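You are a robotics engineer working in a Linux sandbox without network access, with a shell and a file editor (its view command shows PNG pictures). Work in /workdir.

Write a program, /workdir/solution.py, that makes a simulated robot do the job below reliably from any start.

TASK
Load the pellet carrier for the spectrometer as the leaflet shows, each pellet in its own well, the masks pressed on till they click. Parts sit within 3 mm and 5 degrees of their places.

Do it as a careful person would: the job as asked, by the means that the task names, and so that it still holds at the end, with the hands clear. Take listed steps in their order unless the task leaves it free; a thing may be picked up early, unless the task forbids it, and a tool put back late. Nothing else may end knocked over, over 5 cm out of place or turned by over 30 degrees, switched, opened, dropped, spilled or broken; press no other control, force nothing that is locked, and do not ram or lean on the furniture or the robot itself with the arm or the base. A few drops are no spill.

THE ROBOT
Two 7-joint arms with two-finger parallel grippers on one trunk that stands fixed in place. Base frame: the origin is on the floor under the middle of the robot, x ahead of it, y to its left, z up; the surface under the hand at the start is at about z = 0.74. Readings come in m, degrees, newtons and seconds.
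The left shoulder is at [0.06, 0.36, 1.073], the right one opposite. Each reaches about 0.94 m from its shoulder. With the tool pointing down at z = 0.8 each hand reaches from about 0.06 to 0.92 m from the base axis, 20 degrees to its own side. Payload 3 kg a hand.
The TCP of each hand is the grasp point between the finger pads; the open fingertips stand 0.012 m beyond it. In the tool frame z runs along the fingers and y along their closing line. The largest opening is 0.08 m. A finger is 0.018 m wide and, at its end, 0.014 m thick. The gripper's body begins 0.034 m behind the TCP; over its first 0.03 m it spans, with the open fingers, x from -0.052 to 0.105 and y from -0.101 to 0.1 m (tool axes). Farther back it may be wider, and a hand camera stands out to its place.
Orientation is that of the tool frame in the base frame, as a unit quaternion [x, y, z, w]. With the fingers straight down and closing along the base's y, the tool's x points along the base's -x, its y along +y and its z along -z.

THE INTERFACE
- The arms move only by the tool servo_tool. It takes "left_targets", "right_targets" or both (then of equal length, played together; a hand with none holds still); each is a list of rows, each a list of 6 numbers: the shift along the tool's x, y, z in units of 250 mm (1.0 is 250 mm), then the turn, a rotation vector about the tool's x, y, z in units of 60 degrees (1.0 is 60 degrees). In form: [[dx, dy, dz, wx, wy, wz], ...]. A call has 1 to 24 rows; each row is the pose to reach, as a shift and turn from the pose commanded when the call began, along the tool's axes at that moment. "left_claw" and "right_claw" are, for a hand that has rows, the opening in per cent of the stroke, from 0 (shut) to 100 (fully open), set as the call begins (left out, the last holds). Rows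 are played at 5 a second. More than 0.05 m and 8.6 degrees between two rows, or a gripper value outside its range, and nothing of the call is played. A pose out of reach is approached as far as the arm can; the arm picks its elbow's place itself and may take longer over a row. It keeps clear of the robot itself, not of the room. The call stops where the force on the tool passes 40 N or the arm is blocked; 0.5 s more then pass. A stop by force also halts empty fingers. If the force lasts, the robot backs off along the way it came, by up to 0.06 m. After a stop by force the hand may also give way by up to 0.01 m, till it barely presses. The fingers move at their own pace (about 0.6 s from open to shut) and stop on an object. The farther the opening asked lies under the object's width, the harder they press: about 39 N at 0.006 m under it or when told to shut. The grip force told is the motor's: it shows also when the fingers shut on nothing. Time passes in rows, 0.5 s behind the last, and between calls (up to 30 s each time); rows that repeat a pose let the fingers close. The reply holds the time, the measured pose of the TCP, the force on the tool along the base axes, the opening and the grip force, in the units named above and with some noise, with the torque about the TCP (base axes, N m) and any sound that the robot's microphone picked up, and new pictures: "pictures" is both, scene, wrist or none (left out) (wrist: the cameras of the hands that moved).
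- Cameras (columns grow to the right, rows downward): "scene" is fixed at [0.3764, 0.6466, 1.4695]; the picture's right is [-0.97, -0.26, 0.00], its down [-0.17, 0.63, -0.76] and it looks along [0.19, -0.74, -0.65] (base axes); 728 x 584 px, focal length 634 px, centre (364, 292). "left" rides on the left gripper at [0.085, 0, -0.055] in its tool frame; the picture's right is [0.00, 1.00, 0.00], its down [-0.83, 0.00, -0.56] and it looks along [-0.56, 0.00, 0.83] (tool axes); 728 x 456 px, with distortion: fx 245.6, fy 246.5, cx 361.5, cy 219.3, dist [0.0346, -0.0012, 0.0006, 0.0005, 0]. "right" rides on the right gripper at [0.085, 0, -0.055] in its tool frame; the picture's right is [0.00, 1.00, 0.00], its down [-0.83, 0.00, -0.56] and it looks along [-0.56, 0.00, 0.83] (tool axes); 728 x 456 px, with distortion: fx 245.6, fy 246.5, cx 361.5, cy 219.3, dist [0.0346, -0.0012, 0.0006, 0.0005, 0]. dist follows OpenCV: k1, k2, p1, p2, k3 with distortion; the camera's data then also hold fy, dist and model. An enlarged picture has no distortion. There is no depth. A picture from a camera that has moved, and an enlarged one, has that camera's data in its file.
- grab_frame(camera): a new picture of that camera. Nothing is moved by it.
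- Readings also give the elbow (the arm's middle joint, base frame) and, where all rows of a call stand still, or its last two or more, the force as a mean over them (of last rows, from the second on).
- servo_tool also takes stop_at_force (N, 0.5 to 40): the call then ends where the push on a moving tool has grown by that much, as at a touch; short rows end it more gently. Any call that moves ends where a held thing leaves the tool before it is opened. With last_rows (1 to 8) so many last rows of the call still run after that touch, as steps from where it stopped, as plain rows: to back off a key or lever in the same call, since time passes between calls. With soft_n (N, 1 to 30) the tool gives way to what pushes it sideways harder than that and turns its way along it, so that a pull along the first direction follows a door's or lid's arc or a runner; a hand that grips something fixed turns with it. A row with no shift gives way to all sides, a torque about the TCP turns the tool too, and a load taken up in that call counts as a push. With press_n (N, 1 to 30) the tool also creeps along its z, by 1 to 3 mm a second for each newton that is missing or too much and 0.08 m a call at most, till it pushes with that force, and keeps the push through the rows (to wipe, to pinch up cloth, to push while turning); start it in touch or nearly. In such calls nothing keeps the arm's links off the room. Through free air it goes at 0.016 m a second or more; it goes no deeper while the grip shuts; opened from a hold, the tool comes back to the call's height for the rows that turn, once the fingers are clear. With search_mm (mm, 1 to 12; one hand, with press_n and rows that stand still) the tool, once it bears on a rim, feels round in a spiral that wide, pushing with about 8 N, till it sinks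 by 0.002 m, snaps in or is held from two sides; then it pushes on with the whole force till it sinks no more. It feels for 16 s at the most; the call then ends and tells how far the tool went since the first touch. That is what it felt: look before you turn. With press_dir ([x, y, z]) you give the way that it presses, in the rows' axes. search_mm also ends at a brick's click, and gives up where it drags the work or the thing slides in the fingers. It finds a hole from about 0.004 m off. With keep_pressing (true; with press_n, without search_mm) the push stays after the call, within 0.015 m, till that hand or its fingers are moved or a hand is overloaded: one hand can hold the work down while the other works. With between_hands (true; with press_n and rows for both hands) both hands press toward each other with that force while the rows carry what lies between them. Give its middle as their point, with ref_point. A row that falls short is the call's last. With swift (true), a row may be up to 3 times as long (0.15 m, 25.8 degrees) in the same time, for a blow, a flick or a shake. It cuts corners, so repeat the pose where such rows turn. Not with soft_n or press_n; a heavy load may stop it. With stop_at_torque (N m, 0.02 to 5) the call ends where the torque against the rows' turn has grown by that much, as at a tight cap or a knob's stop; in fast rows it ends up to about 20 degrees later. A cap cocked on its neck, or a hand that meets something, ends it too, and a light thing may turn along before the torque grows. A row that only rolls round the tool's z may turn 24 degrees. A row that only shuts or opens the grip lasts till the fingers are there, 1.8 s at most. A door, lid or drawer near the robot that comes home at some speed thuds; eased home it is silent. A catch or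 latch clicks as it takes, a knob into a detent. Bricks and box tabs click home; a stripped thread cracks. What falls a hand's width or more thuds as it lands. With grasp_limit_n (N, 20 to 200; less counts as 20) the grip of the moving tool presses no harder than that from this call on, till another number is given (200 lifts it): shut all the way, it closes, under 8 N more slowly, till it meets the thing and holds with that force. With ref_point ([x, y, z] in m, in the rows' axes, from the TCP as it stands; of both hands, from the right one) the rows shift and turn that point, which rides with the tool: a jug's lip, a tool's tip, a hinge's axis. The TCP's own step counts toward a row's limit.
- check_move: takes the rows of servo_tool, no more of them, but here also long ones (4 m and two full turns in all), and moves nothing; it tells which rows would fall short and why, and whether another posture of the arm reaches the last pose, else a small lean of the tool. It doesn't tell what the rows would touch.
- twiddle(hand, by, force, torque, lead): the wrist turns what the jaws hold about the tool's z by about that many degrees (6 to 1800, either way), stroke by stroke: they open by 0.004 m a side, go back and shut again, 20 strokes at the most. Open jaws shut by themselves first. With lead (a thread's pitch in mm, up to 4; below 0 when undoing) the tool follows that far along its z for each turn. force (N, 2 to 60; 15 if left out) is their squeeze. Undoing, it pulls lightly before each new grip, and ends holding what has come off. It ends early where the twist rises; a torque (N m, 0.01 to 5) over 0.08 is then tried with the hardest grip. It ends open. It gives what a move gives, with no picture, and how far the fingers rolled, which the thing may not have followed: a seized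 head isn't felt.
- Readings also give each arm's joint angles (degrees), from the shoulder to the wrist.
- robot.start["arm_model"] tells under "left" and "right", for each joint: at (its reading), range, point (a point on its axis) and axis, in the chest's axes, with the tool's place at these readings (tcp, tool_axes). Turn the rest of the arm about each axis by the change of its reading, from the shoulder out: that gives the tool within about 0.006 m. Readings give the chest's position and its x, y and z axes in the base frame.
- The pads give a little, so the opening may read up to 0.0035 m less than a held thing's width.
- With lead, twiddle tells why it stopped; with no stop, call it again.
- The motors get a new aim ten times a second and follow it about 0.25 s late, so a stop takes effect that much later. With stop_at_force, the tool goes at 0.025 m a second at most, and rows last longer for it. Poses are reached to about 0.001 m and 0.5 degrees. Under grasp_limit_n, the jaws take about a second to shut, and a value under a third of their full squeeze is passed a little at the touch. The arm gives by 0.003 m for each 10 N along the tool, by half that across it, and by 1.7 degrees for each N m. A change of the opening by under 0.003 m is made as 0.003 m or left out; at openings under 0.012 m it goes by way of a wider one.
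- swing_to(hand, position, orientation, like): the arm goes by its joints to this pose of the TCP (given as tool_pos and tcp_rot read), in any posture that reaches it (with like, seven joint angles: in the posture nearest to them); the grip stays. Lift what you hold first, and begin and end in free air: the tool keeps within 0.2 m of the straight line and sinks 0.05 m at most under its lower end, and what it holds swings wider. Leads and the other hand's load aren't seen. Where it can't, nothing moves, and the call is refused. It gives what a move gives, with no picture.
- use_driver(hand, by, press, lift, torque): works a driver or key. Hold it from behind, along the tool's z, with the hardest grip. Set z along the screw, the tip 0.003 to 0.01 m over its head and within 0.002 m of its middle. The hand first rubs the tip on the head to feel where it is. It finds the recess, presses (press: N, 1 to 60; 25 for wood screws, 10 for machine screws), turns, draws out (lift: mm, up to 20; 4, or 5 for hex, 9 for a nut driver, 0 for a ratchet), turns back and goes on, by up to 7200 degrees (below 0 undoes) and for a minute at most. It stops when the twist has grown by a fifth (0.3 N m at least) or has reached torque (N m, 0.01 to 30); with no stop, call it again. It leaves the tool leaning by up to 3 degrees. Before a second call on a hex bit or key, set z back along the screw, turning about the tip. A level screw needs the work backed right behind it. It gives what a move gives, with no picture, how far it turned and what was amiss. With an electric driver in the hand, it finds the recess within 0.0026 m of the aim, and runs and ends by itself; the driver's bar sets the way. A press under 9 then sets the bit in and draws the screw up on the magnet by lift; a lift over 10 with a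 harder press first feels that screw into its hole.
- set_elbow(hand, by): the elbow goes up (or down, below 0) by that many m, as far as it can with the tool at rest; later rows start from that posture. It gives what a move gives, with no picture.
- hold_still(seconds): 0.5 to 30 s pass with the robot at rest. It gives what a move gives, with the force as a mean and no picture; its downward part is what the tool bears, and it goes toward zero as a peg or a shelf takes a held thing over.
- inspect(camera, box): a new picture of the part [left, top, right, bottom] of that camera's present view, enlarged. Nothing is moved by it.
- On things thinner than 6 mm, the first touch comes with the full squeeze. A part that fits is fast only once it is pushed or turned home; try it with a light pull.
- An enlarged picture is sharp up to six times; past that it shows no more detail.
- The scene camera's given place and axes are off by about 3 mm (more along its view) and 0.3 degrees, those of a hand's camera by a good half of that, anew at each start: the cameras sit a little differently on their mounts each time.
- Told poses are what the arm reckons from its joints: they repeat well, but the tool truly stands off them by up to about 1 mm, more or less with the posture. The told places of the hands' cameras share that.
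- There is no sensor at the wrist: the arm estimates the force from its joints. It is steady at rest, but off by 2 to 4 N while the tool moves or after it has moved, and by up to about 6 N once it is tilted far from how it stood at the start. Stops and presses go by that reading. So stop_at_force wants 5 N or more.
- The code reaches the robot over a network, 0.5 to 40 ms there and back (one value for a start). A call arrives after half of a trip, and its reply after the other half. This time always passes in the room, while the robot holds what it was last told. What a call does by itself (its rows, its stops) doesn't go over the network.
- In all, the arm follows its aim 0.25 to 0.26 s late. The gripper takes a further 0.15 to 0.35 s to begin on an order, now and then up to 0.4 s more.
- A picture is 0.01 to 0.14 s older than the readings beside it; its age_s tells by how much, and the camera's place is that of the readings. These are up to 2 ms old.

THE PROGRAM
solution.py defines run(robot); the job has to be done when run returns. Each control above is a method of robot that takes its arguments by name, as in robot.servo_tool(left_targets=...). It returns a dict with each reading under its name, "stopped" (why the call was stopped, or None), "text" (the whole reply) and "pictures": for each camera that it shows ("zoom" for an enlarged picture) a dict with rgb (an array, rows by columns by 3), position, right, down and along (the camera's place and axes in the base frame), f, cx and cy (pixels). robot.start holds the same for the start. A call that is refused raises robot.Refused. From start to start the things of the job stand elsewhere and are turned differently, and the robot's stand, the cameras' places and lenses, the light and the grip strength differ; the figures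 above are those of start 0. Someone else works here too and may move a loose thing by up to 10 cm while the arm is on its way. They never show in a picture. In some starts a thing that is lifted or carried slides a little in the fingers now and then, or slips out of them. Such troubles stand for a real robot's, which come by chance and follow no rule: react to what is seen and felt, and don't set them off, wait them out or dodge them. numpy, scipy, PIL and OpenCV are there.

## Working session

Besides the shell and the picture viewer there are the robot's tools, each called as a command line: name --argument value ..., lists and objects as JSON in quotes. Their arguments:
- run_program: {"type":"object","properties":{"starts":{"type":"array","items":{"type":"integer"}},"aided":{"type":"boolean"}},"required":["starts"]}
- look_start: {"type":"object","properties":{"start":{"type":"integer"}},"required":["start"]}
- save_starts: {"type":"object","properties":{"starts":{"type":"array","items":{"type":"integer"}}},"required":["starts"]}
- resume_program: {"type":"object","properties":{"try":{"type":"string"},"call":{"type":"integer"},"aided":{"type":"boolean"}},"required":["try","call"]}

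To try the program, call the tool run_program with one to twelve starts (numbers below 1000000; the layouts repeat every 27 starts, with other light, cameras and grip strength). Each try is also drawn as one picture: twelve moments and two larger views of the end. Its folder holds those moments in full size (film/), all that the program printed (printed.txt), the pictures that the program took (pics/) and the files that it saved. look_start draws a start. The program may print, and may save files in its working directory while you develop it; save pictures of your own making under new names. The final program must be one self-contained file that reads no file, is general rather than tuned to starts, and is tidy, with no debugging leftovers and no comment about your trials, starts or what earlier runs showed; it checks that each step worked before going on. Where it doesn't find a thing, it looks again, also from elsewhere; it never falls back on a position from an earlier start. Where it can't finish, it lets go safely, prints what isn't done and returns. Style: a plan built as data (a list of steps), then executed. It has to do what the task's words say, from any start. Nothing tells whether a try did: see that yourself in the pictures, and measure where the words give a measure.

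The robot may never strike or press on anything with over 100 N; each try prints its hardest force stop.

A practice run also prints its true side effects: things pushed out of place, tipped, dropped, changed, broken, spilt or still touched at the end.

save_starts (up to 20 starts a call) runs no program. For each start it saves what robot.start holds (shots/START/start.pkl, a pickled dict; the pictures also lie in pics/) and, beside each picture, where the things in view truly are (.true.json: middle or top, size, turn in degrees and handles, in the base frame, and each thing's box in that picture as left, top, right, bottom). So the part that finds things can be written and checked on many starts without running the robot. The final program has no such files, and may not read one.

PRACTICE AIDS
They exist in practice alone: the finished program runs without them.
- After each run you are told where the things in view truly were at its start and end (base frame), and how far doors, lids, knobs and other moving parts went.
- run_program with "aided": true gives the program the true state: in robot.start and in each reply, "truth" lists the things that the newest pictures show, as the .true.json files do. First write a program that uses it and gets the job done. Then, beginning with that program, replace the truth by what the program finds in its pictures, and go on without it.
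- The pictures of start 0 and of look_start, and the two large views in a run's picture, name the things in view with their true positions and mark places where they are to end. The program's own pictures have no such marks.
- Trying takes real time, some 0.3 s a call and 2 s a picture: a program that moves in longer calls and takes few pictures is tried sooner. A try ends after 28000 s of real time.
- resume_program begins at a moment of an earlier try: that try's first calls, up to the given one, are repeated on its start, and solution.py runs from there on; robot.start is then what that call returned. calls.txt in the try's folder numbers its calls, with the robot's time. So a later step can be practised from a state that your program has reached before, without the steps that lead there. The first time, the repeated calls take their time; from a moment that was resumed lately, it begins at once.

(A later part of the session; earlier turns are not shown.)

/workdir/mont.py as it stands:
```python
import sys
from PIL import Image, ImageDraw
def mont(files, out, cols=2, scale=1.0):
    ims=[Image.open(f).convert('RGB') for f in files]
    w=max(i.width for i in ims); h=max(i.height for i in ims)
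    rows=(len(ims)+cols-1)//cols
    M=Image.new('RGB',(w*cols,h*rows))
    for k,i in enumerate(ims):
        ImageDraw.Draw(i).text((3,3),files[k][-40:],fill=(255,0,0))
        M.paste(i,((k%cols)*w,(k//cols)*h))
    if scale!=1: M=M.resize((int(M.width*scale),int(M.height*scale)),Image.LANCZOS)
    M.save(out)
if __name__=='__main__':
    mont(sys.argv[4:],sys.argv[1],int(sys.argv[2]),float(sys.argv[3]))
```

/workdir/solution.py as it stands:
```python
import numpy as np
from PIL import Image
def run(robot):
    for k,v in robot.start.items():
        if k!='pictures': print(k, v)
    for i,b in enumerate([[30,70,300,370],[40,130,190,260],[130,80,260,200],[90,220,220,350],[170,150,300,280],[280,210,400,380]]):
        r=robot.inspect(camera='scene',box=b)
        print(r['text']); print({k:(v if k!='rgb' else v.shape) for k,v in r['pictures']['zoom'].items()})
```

View /workdir/pics/m1.png

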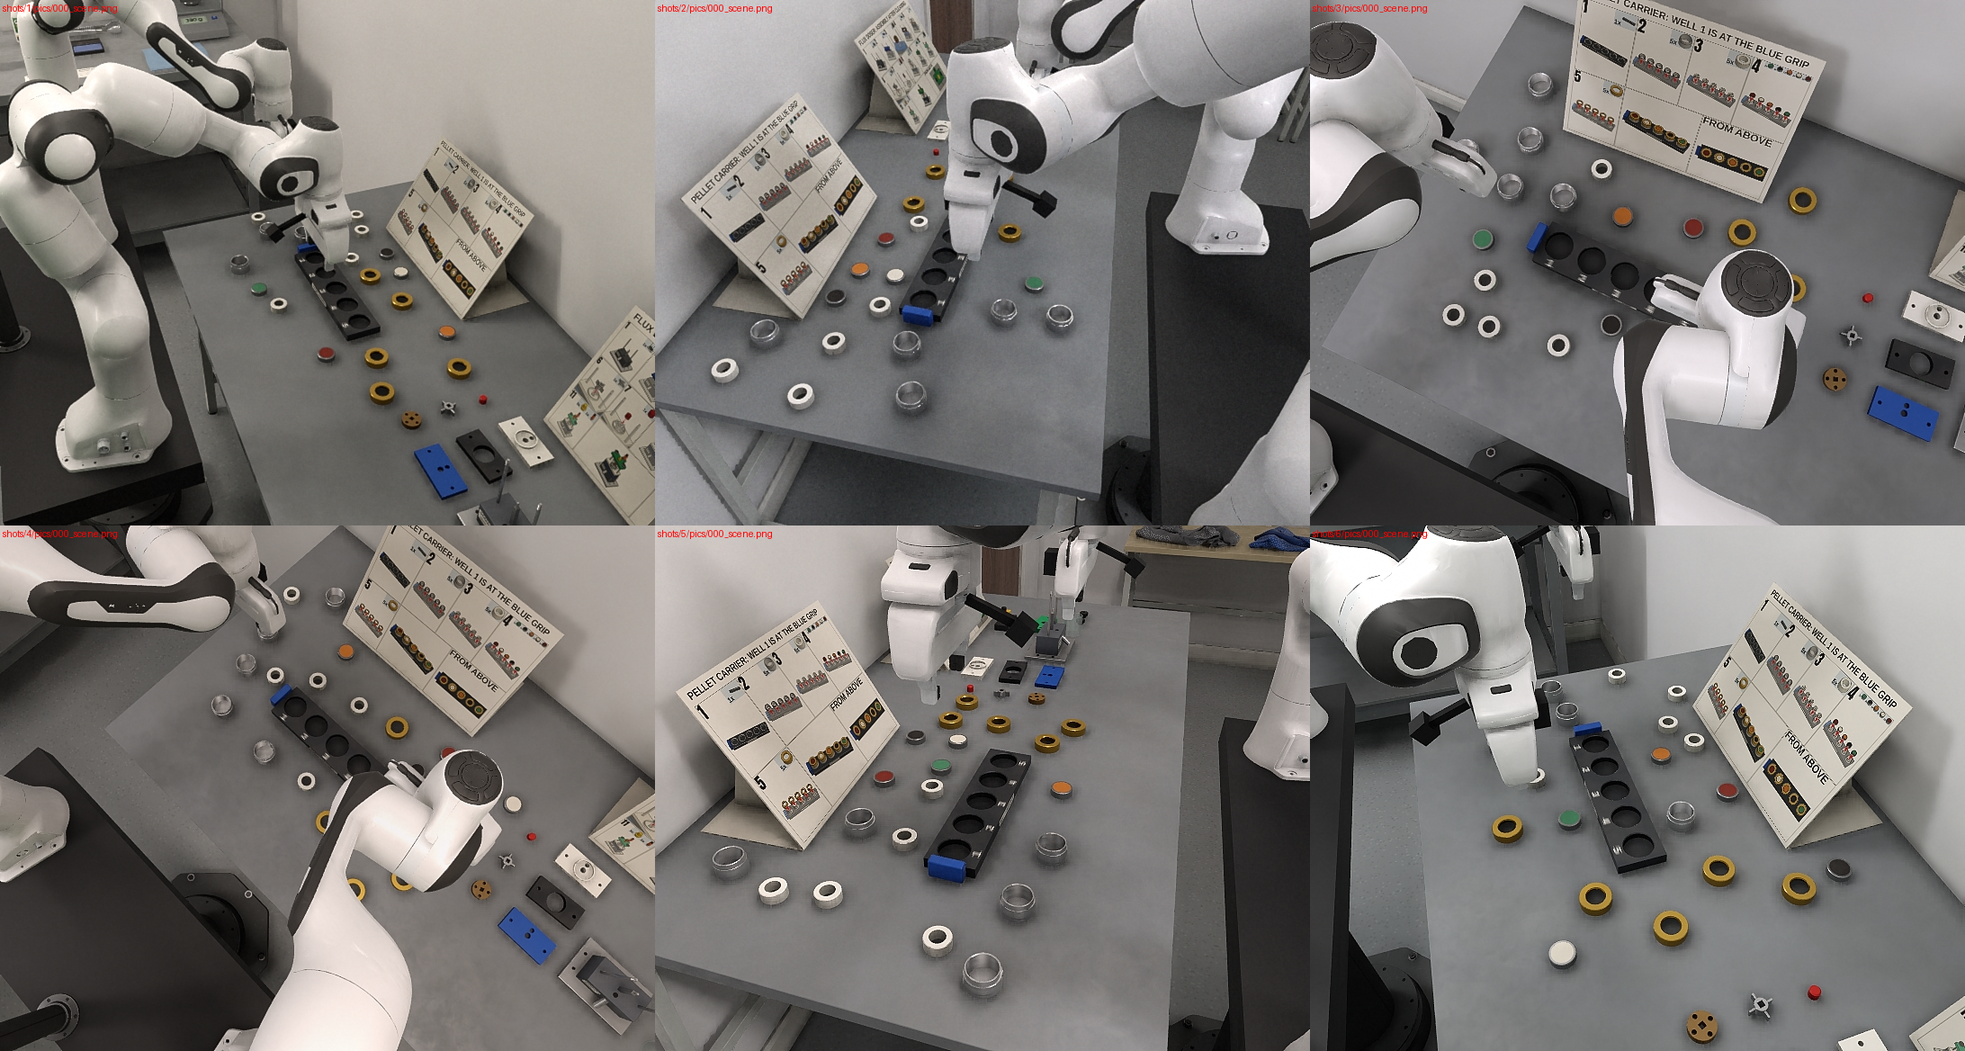

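View /workdir/pics/m2.png

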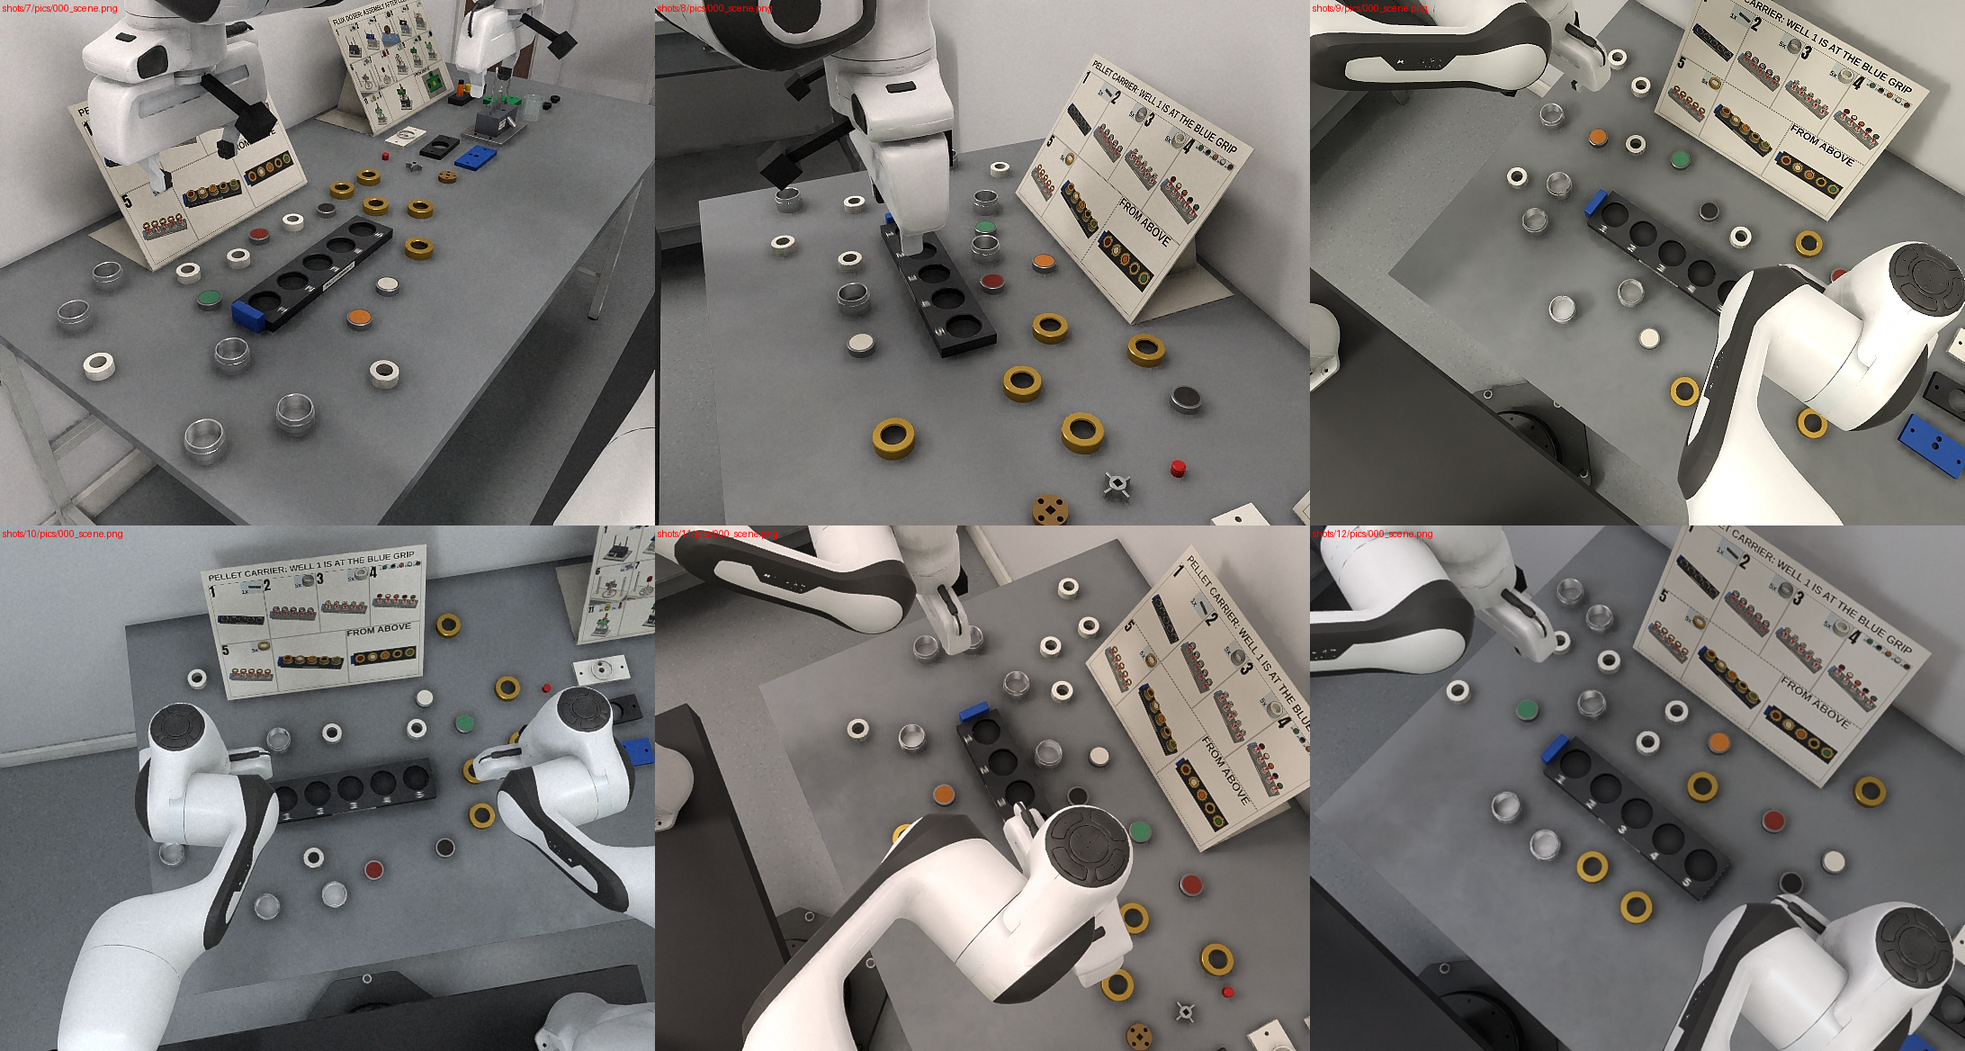

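```bash
cd /workdir; cat > base.py <<'E'
import numpy as np, cv2, time
from scipy.spatial.transform import Rotation as Rot
R0=np.diag([-1.,1.,-1.])
def down(yaw): return Rot.from_euler('z',yaw,degrees=True).as_matrix()@R0
class Arm:
    def __init__(s,robot,side):
        s.robot=robot; s.side=side; s.take(robot.start)
    def take(s,r):
        s.r=r
        s.p=np.array(r[s.side+'_tool_pos']); s.R=Rot.from_quat(r[s.side+'_tcp_rot']).as_matrix()
        s.gap=r[s.side+'_finger_gap']; s.F=np.array(r[s.side+'_ft_force']); s.q=np.array(r[s.side+'_joint angles'])
        return r
    def rows(s,p,R,step=0.04,turn=8.0):
        d=s.R.T@(np.array(p)-s.p); w=Rot.from_matrix(s.R.T@R).as_rotvec(degrees=True)
        n=max(1,int(np.ceil(max(np.linalg.norm(d)/step,np.linalg.norm(w)/turn))))
        return [[*(d*k/n/0.25),*(w*k/n/60)] for k in range(1,n+1)]
    def go(s,p,R=None,claw=None,step=0.04,hold=0,**kw):
        R=s.R if R is None else R
        while True:
            rows=s.rows(p,R,step)
            last=len(rows)+hold<=24
            rows=rows+[rows[-1]]*hold if last else rows[:20]
            a={s.side+'_targets':[[float(x) for x in r] for r in rows]}
            if claw is not None: a[s.side+'_claw']=claw
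            r=s.take(s.robot.servo_tool(**a,**kw))
            if last or r['stopped']: return r
    def claw(s,c,n=4,**kw):
        return s.take(s.robot.servo_tool(**{s.side+'_targets':[[0]*6]*n,s.side+'_claw':c},**kw))
    def zoom(s,P,rad):
        C=s.p+s.R@[0.085,0,-0.055]
        v=s.R.T@(np.array(P)-C)
        x,y,z=v[1],v@[-0.828,0,-0.5608],v@[-0.5608,0,0.828]
        x/=z;y/=z;k=1+0.0346*(x*x+y*y)
        u,w=361.5+245.6*x*k,219.3+246.5*y*k
        h=245.6*rad/z*np.sqrt(1+x*x+y*y)
        b=[max(0,u-h*1.6),max(0,w-h),min(728,u+h*1.6),min(456,w+h)]
        return s.robot.inspect(camera=s.side,box=[int(round(c)) for c in b])
E
cat > exp1.py <<'E'
def run(robot):
    L=Arm(robot,'left'); Rr=Arm(robot,'right')
    for name,P in [('holder',[0.557,0.106,0.755]),('spacer',[0.485,-0.119,0.749]),('pellet',[0.521,-0.009,0.747]),('well',[0.611,-0.09,0.755]),('mask',[0.435,-0.285,0.75])]:
        P=np.array(P)
        if name=='mask':
            L.go([0.45,0.3,0.95],down(0)); A=Rr
        else: A=L
        for dx,z in [(0.085,0.83),(0.0,0.81),(-0.04,0.80)]:
            A.go([P[0]+dx,P[1],0.86],down(0))
            r=A.go([P[0]+dx,P[1],z],down(0),hold=1,pictures='wrist')
            print(name,np.round(A.p-[P[0]+dx,P[1],z],4),r[A.side+'_tcp_rot'],A.q,A.F,r['time_s'])
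            z=A.zoom(P,0.042)
            A.go([P[0]+dx,P[1],0.86],down(0))
    print(r['text']); print(z['text'], {k:v for k,v in z['pictures']['zoom'].items() if k!='rgb'}, list(z))
    print({k:v for k,v in r['pictures']['right'].items() if k!='rgb'}, list(r))
E
cat base.py exp1.py > solution.py
python3 - <<'E'
from PIL import Image
B={1:(450,240,530,340),2:(180,160,260,260),3:(410,150,530,230),4:(460,140,560,230),5:(200,160,280,260),6:(480,240,570,340),7:(250,130,340,210),8:(470,230,570,330),9:(490,140,610,230),10:(370,100,480,180),11:(550,230,660,350),12:(500,170,620,260)}
M=Image.new('RGB',(1800,600))
for k,(s,b) in enumerate(B.items()):
    M.paste(Image.open(f'shots/{s}/pics/000_scene.png').crop(b).resize((300,300),Image.LANCZOS),((k%6)*300,(k//6)*300))
M.save('pics/m3.png')
E
```

```text
(no output)
```

run_program --starts '[0]'

```text
start 0: the program ran to its end; ended at 50 s after 61 calls; force stops 0; side effects: none; picture: runs/003_start0/film.png
truly, at the start (base frame, m): pellet carrier middle [0.611, -0.157, 0.757], turned -91.0 degrees; steel holder middle [0.735, 0.021, 0.755], turned -115.0 degrees; spacer ring middle [0.682, 0.254, 0.749], turned 162.0 degrees; iron ore pellet middle [0.622, -0.519, 0.747], turned -150.0 degrees; steel holder middle [0.858, 0.13, 0.755], turned 172.0 degrees; spacer ring middle [0.634, 0.148, 0.749], turned 111.0 degrees; limestone pellet middle [0.749, -0.264, 0.747], turned 148.0 degrees; steel holder middle [0.494, 0.193, 0.755], turned 144.0 degrees; spacer ring middle [0.741, -0.091, 0.749], turned -47.0 degrees; bauxite pellet middle [0.72, -0.171, 0.747], turned 63.0 degrees; steel holder middle [0.557, 0.106, 0.755], turned -15.0 degrees; spacer ring middle [0.712, 0.109, 0.749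], turned 0.0 degrees; manganese ore pellet middle [0.727, -0.351, 0.747], turned 152.0 degrees; steel holder middle [0.785, 0.201, 0.755], turned 96.0 degrees; spacer ring middle [0.485, -0.119, 0.749], turned 134.0 degrees; copper ore pellet middle [0.521, -0.009, 0.747], turned 145.0 degrees
truly, at the end (base frame, m): pellet carrier middle [0.611, -0.157, 0.757], turned -91.0 degrees; steel holder middle [0.735, 0.021, 0.755], turned -115.0 degrees; spacer ring middle [0.682, 0.254, 0.749], turned 162.0 degrees; iron ore pellet middle [0.622, -0.519, 0.747], turned -150.0 degrees; steel holder middle [0.858, 0.13, 0.755], turned 172.0 degrees; spacer ring middle [0.634, 0.148, 0.749], turned 111.0 degrees; limestone pellet middle [0.749, -0.264, 0.747], turned 148.0 degrees; spacer ring middle [0.741, -0.091, 0.749], turned -47.0 degrees; bauxite pellet middle [0.72, -0.171, 0.747], turned 63.0 degrees; steel holder middle [0.557, 0.106, 0.755], turned -15.0 degrees; spacer ring middle [0.712, 0.109, 0.749], turned 0.0 degrees; manganese ore pellet middle [0.727, -0.351, 0.747], turned 152.0 degrees; steel holder middle [0.785, 0.201, 0.755], turned 96.0 degrees; spacer ring middle [0.485, -0.119, 0.749], turned 134.0 degrees; copper ore pellet middle [0.521, -0.009, 0.747], turned 145.0 degrees; mask middle [0.423, -0.285, 0.748], turned 37.0 degrees
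003, 1.0, -0.002, -0.004] [35.5 48.   4.5 85.9 -4.1 46.4 41. ] [-1.2 -0.6  0. ] 34.5
well [-0.0002 -0.001   0.0005] [0.004, 1.0, 0.003, 0.0] [37.6 44.2  4.4 94.7 -5.  41.5 44. ] [-0.9 -0.7  0.1] 37.3
mask [ 0.0002 -0.0002  0.0006] [-0.001, 1.0, 0.0, 0.0] [  0.6  13.8   7.9 143.8  -5.   22.5  12.7] [ 0.4  0.4 -0.7] 43.5
mask [-0.0003 -0.0001 -0.0002] [-0.001, 1.0, 0.0, 0.0] [  1.4   8.8   8.5 158.6  -5.8  12.8  15.4] [-0.1 -0.6  0.2] 46.5
mask [0.0002 0.0003 0.0007] [-0.001, 1.0, 0.0, -0.001] [  1.4   7.2   9.1 164.9  -7.8   8.2  18.1] [ 1.9  0.  -1.9] 49.3
time_s: 49.3
left_tool_pos: [0.4494, 0.3003, 0.95]
left_tcp_rot: [0.0, 1.0, 0.0, 0.0]
left_ft_force: [-0.3, 0.9, -1.3]
left_wrist_torque: [-0.24, -0.06, -0.07]
left_finger_gap: 0.0801
left_grasp_force: 0.0
left_joint angles: [14.7, -15.2, -6.3, 155.4, -2.5, 39.7, 10.6]
left_elbow: [0.0591, 0.37, 1.3991]
right_tool_pos: [0.3952, -0.2847, 0.8007]
right_tcp_rot: [-0.001, 1.0, 0.0, -0.001]
right_ft_force: [1.9, 0.0, -1.9]
right_wrist_torque: [-0.01, 0.05, -0.01]
right_finger_gap: 0.0801
right_grasp_force: 0.0
right_joint angles: [1.4, 7.2, 9.1, 164.9, -7.8, 8.2, 18.1]
right_elbow: [0.1801, -0.344, 1.3761]
right joints allow a turn about the tool's z of: [160.0, -270.0]
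chest position: [0.0, 0.0002, 1.0733]
chest axes: [[1.0, 0.0001, 0.0001], [-0.0001, 1.0, 0.0], [-0.0001, 0.0, 1.0]]
3.36 times; it has an f, cx and cy of its own {'position': array([ 0.3102, -0.2855,  0.8552]), 'right': array([-7.e-04,  1.e+00,  2.e-04]), 'down': array([8.285e-01, 4.000e-04, 5.601e-01]), 'along': array([ 5.601e-01,  6.000e-04, -8.285e-01]), 'f': 825.6, 'cx': 365.8, 'cy': -4.1, 'age_s': 0.034} ['stopped', 'text', '3.36 times; it has an f, cx and cy of its own', 'pictures']
{'position': array([ 0.3103, -0.2855,  0.8552]), 'right': array([-6.e-04,  1.e+00,  2.e-04]), 'down': array([8.285e-01, 4.000e-04, 5.601e-01]), 'along': array([ 5.600e-01,  5.000e-04, -8.285e-01]), 'f': 245.6, 'cx': 361.5, 'cy': 219.3, 'fy': 246.5, 'dist': array([ 0.0346, -0.0012,  0.0006,  0.0005,  0.    ]), 'model': 'radial', 'age_s': 0.047} ['stopped', 'text', 'time_s', 'left_tool_pos', 'left_tcp_rot', 'left_ft_force', 'left_wrist_torque', 'left_finger_gap', 'left_grasp_force', 'left_joint angles', 'left_elbow', 'right_tool_pos', 'right_tcp_rot', 'right_ft_force', 'right_wrist_torque', 'right_finger_gap', 'right_grasp_force', 'right_joint angles', 'right_elbow', "right joints allow a turn about the tool's z of", 'chest position', 'chest axes', 'pictures']
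```

View /workdir/pics/m3.png

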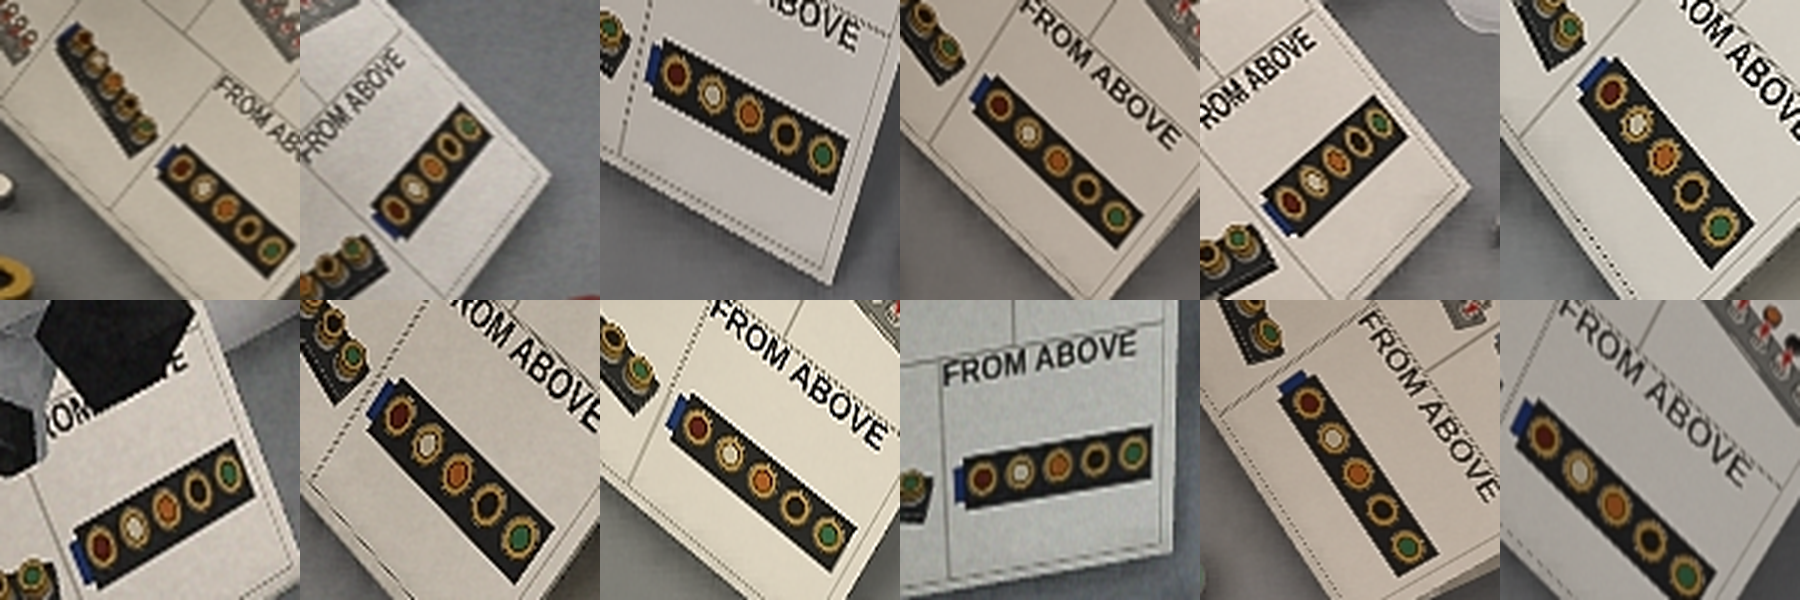

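```bash
cd /workdir; ls runs/003_start0/pics | grep png | tr '\n' ' '; head -16 runs/003_start0/printed.txt; Z=$(ls runs/003_start0/pics/*zoom.png); python3 mont.py pics/m1.png 3 0.9 $(echo $Z | cut -d' ' -f1-9);  python3 mont.py pics/m2.png 3 0.9 $(echo $Z | cut -d' ' -f10-15)
```

```text
000_left.png 000_right.png 000_scene.png 002_left.png 003_zoom.png 006_left.png 008_zoom.png 011_left.png 012_zoom.png 016_left.png 017_zoom.png 020_left.png 021_zoom.png 025_left.png 026_zoom.png 029_left.png 030_zoom.png 034_left.png 035_zoom.png 038_left.png 040_zoom.png 043_left.png 044_zoom.png 048_left.png 049_zoom.png 052_left.png 053_zoom.png 058_right.png 059_zoom.png 062_right.png 064_zoom.png 067_right.png 068_zoom.png holder [ 0.0004 -0.0001  0.0005] [0.0, 1.0, 0.0, 0.0] [ 22.6  34.1   1.  107.8  -0.9  38.1  24.2] [-0.6  0.5 -1. ] 2.7
holder [-0.0004  0.0002 -0.0001] [0.0, 1.0, 0.001, -0.001] [ 25.2  27.    1.7 125.   -1.6  28.2  28.2] [-0.8  0.9 -1. ] 5.8
holder [-0.0002  0.0002  0.0003] [0.0, 1.0, 0.0, -0.001] [ 26.6  24.5   2.2 132.   -2.2  23.7  30.6] [-1.  -0.5  1.3] 8.7
spacer [-0.0001 -0.0001 -0.0003] [0.0, 1.0, 0.0, 0.0] [39.1 43.9  4.8 90.2 -4.7 46.1 45.9] [-0.6 -0.4 -0.4] 12.3
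spacer [ 0.0001 -0.0002 -0.0008] [0.0, 1.0, 0.0, -0.001] [ 43.1  37.4   5.5 106.   -5.5  37.   51.9] [-0.4  0.3  0. ] 15.4
spacer [0.0003 0.0001 0.0001] [0.0, 1.0, 0.0, -0.001] [ 45.2  35.2   5.9 112.   -6.1  33.2  55.1] [-0.3  0.3  0.7] 18.4
pellet [0.     0.0002 0.    ] [0.0, 1.0, 0.003, -0.001] [ 30.8  37.6   3.5 101.5  -3.6  41.2  36.3] [ 0.8 -0.4 -1.4] 21.7
pellet [-0.001  -0.0004 -0.0003] [0.0, 1.0, 0.002, -0.004] [ 34.1  31.    4.5 117.6  -4.   32.1  41.4] [ 0.7  0.2 -0.6] 24.7
pellet [-0.0005  0.0003  0.0002] [-0.001, 1.0, 0.0, 0.0] [ 36.2  28.6   4.7 124.5  -5.   27.2  44.8] [ 1.9 -1.4 -1. ] 27.7
well [-0.0002  0.0008  0.0002] [-0.001, 1.0, -0.001, 0.002] [33.  60.6  3.8 59.2 -3.8 60.  36.9] [ 0.1 -0.2 -0.5] 31.4
well [-0.0002  0.      0.    ] [0.003, 1.0, -0.002, -0.004] [35.5 48.   4.5 85.9 -4.1 46.4 41. ] [-1.2 -0.6  0. ] 34.5
well [-0.0002 -0.001   0.0005] [0.004, 1.0, 0.003, 0.0] [37.6 44.2  4.4 94.7 -5.  41.5 44. ] [-0.9 -0.7  0.1] 37.3
mask [ 0.0002 -0.0002  0.0006] [-0.001, 1.0, 0.0, 0.0] [  0.6  13.8   7.9 143.8  -5.   22.5  12.7] [ 0.4  0.4 -0.7] 43.5
mask [-0.0003 -0.0001 -0.0002] [-0.001, 1.0, 0.0, 0.0] [  1.4   8.8   8.5 158.6  -5.8  12.8  15.4] [-0.1 -0.6  0.2] 46.5
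mask [0.0002 0.0003 0.0007] [-0.001, 1.0, 0.0, -0.001] [  1.4   7.2   9.1 164.9  -7.8   8.2  18.1] [ 1.9  0.  -1.9] 49.3
time_s: 49.3
```

View /workdir/pics/m1.png

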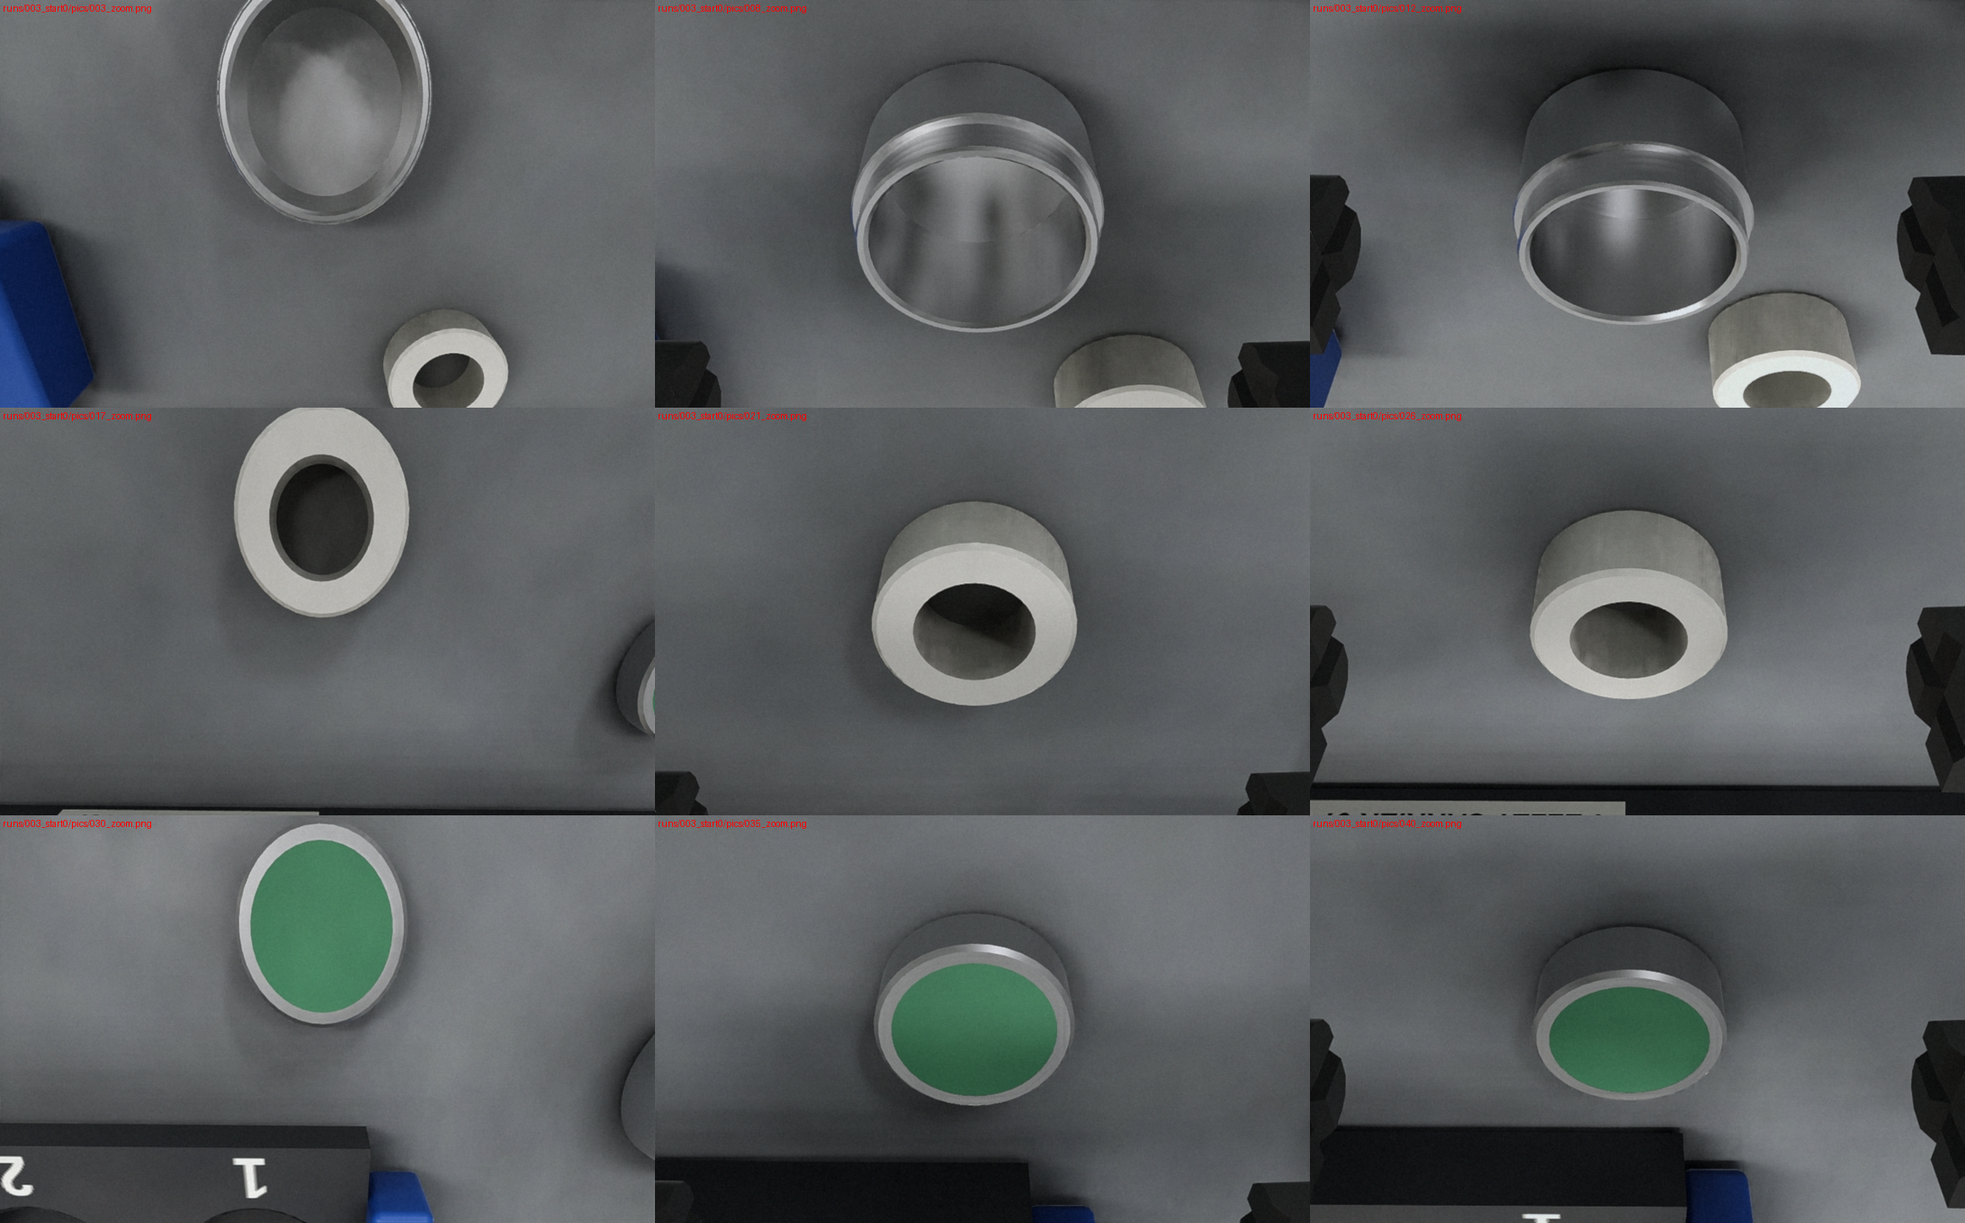

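View /workdir/pics/m2.png

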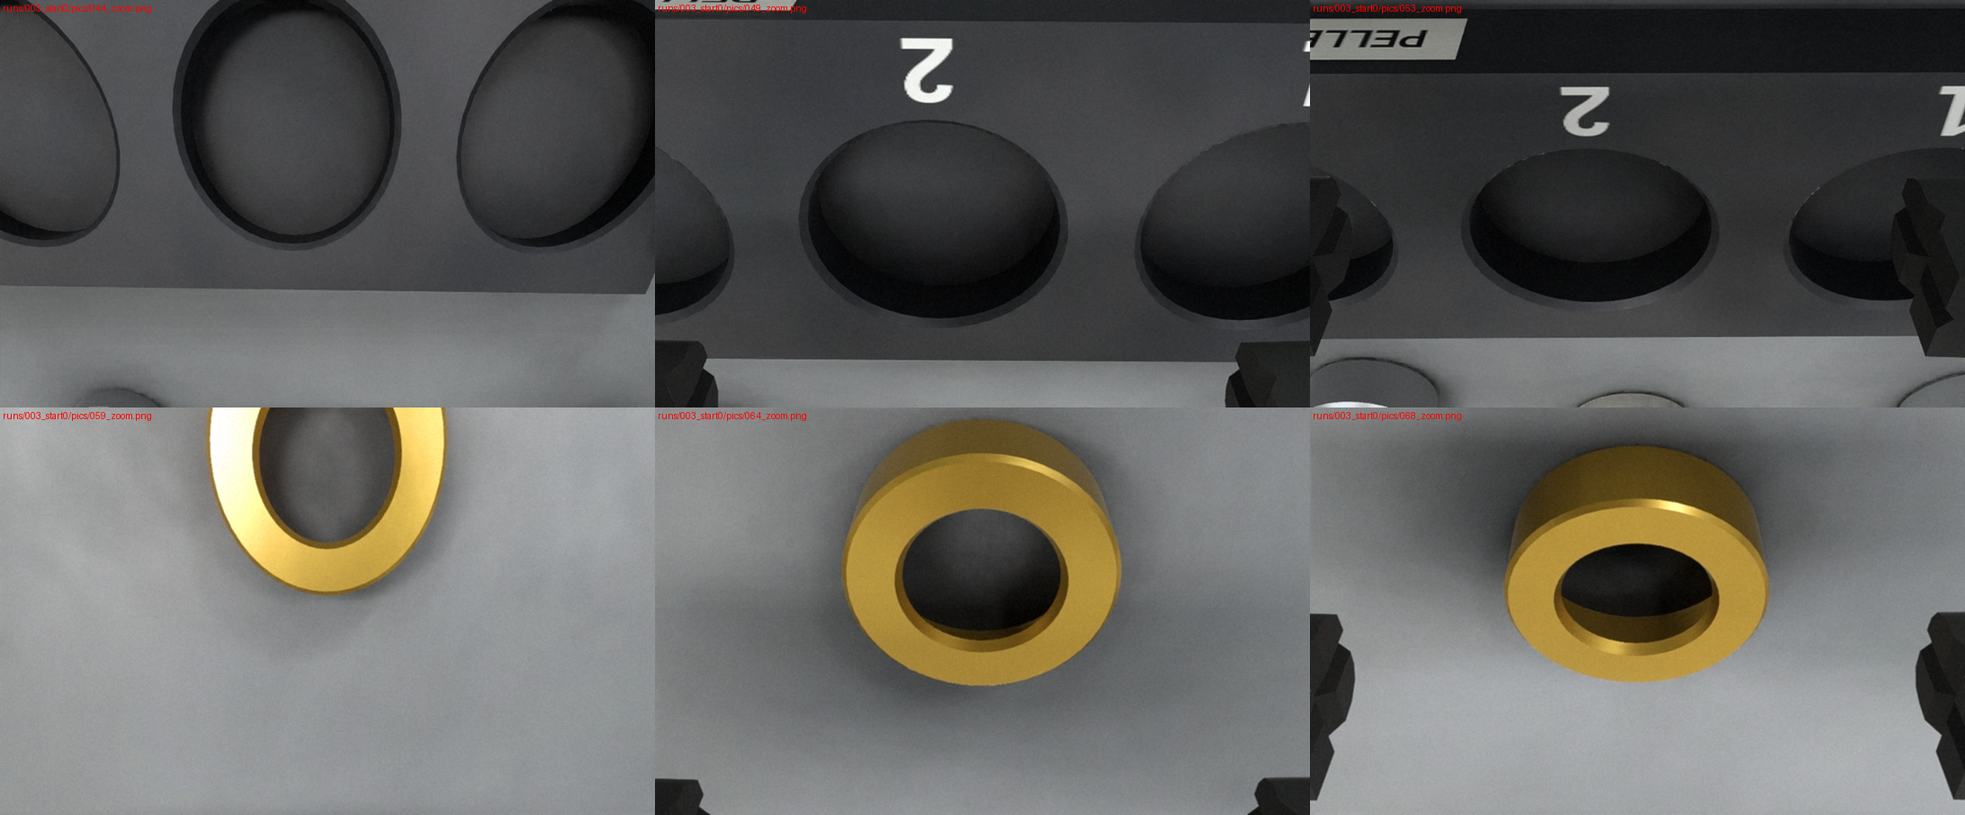

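```bash
cd /workdir; cat > geo.py <<'E'
import numpy as np, cv2, json
from scipy.spatial.transform import Rotation as Rot
from scipy.optimize import least_squares
from scipy.ndimage import map_coordinates, gaussian_filter
class V:
    def __init__(s,path):
        s.d=json.load(open(path[:-4]+'.json')); s.rgb=cv2.imread(path)[:,:,::-1].copy()
        s.A=np.array([s.d['right'],s.d['down'],s.d['along']]); u,_,vt=np.linalg.svd(s.A); s.A=u@vt; s.C=np.array(s.d['position'])
        s.g=[gaussian_filter(np.sqrt(s.rgb[:,:,k].astype(float)+8),0.8) for k in range(3)]
    def proj(s,P,cal=np.zeros(6)):
        X=(P-s.C)@s.A.T
        X=Rot.from_rotvec(cal[3:]).apply(X)+cal[:3]
        return np.stack([s.d['cx']+s.d['f']*X[:,0]/X[:,2],s.d['cy']+s.d['f']*X[:,1]/X[:,2]],1)
def circ(c,r,z,th): return np.stack([c[0]+r*np.cos(th),c[1]+r*np.sin(th),np.full(len(th),z)],1)
def grad(v,c,r,z,th,cal,offs):
    p=v.proj(circ(c,r,z,th),cal); q=v.proj(circ(c,r,z,th+1e-3),cal); t=q-p; t/=np.linalg.norm(t,axis=1)[:,None]; n=np.stack([t[:,1],-t[:,0]],1)
    S=p[:,None]+offs[None,:,None]*n[:,None]
    G=0
    for g in v.g:
        a=map_coordinates(g,[S[...,1]+.5*n[:,None,1],S[...,0]+.5*n[:,None,0]],order=1,mode='nearest')-map_coordinates(g,[S[...,1]-.5*n[:,None,1],S[...,0]-.5*n[:,None,0]],order=1,mode='nearest')
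        G=G+a*a
    return p,n,np.sqrt(G)
def edges(v,c,r,z,th,cal,w):
    offs=np.arange(-w,w+.01,.25); p,n,G=grad(v,c,r,z,th,cal,offs)
    k=G.argmax(1); ok=(k>0)&(k<len(offs)-1)&(G.max(1)>0.12)&(p[:,0]>2)&(p[:,1]>2)&(p[:,0]<725)&(p[:,1]<453)
    return th[ok],(p+offs[k][:,None]*n)[ok],n[ok]
E
cat > g1.py <<'E'
from geo import *
D='runs/003_start0/pics/'
# calibrate the left camera on pellet and spacer
obj={'pellet':([0.521,-0.009],['030','035','040'],[(0.017,0.754)]),'spacer':([0.485,-0.119],['017','021','026'],[(0.0115,0.758)])}
Vs={k:[V(D+f+'_zoom.png') for f in o[1]] for k,o in obj.items()}
x=np.r_[np.zeros(6),0.521,-0.009,0.017,0.485,-0.119,0.0115]
th=np.linspace(0,2*np.pi,120,endpoint=False)
for w in (14,10,5,3,2):
    E=[]
    for i,k in enumerate(obj):
        for v in Vs[k]: E.append((i,obj[k][2][0][1],v,*edges(v,x[6+3*i:8+3*i],x[8+3*i],obj[k][2][0][1],th,x[:6],w)))
    def res(x): return np.concatenate([((v.proj(circ(x[6+3*i:8+3*i],x[8+3*i],z,t),x[:6])-p)*n).sum(1) for i,z,v,t,p,n in E]+[x[:3]/0.002*3,x[3:6]/0.003*3,(x[[6,7,9,10]]-[0.521,-0.009,0.485,-0.119])/0.0005*3])
    s=least_squares(res,x,loss='soft_l1',x_scale=1e-3); x=s.x; print(w,np.round(x*1000,2),np.median(abs(s.fun)))
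np.save('cal0.npy',x)
E
python3 g1.py
```

```text
14 [  -3.38   -0.74    1.21    1.71   12.3     2.37  521.44   -9.13   17.24
  484.08 -118.94   11.64] 1.723341206727472
10 [  -0.89   -0.97    1.41    2.99  -10.85    1.38  521.75   -9.08   17.29
  484.29 -118.97   11.87] 0.6828155550615405
5 [  -0.72   -0.84    1.72    0.93  -12.51    1.62  521.39   -9.13   17.52
  483.75 -118.93   11.89] 0.5310145062253633
3 [  -1.78   -0.75    1.75    1.13   -4.58    4.43  521.33   -9.17   17.62
  483.68 -118.91   11.88] 0.43576159598152603
2 [  -2.14   -0.71    1.7     1.72   -1.89    5.46  521.39   -9.2    17.63
  483.75 -118.9    11.89] 0.3574549269241779
```

```bash
cd /workdir; cat > g2.py <<'E'
from geo import *
D='runs/003_start0/pics/'
th=np.linspace(0,2*np.pi,180,endpoint=False)
cal=np.load('cal0.npy')[:6]
def fit(v,c,r,z,ws=(8,5,3,2),cal=cal):
    x=np.array([*c,r])
    for w in ws:
        t,p,n=edges(v,x[:2],x[2],z,th,cal,w)
        s=least_squares(lambda x:((v.proj(circ(x[:2],x[2],z,t),cal)-p)*n).sum(1),x,loss='cauchy',f_scale=.5,x_scale=1e-3); x=s.x
    return x,np.median(abs(s.fun)),len(t)
if __name__=='__main__':
  for cl in (cal,np.zeros(6)):
    for fs,c,r,z in [(['030','035','040'],[0.521,-0.009],0.0172,0.754),(['017','021','026'],[0.4845,-0.119],0.012,0.758)]:
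        for f in fs:
            x,m,n=fit(V(D+f+'_zoom.png'),c,r,z,cal=cl); print(f,np.round(x*1000,2),round(m,2),n)
E
python3 g2.py; cat runs/003_start0/pics/0{34_left,35_zoom}.json
```

```text
030 [520.11  -8.91  16.35] 0.23 180
035 [520.75  -9.57  17.73] 0.46 111
040 [519.9   -8.65  16.39] 0.25 180
017 [ 483.68 -118.85   11.87] 0.24 180
021 [ 483.82 -118.96   11.88] 0.25 180
026 [ 483.79 -118.88   11.91] 0.23 180
030 [520.61  -9.48  17.42] 0.43 100
035 [519.56 -10.32  17.36] 0.46 112
040 [518.52 -10.26  17.31] 0.54 121
017 [ 483.84 -120.78   11.7 ] 0.24 180
021 [ 482.47 -121.38   11.66] 0.24 180
026 [ 481.43 -121.52   11.66] 0.2 180
{"position": [0.4351, -0.0099, 0.8646], "right": [0.0009, 1.0, 0.0031], "down": [0.833, -0.0025, 0.5534], "along": [0.5534, 0.0021, -0.833], "f": 245.6, "cx": 361.5, "cy": 219.3, "fy": 246.5, "dist": [0.0346, -0.0012, 0.0006, 0.0005, 0], "model": "radial", "age_s": 0.02}{"position": [0.4351, -0.0099, 0.8646], "right": [0.0009, 1.0, 0.0031], "down": [0.833, -0.0025, 0.5534], "along": [0.5534, 0.002, -0.833], "f": 789.5, "cx": 362.5, "cy": 195.9, "age_s": 0.04}
```

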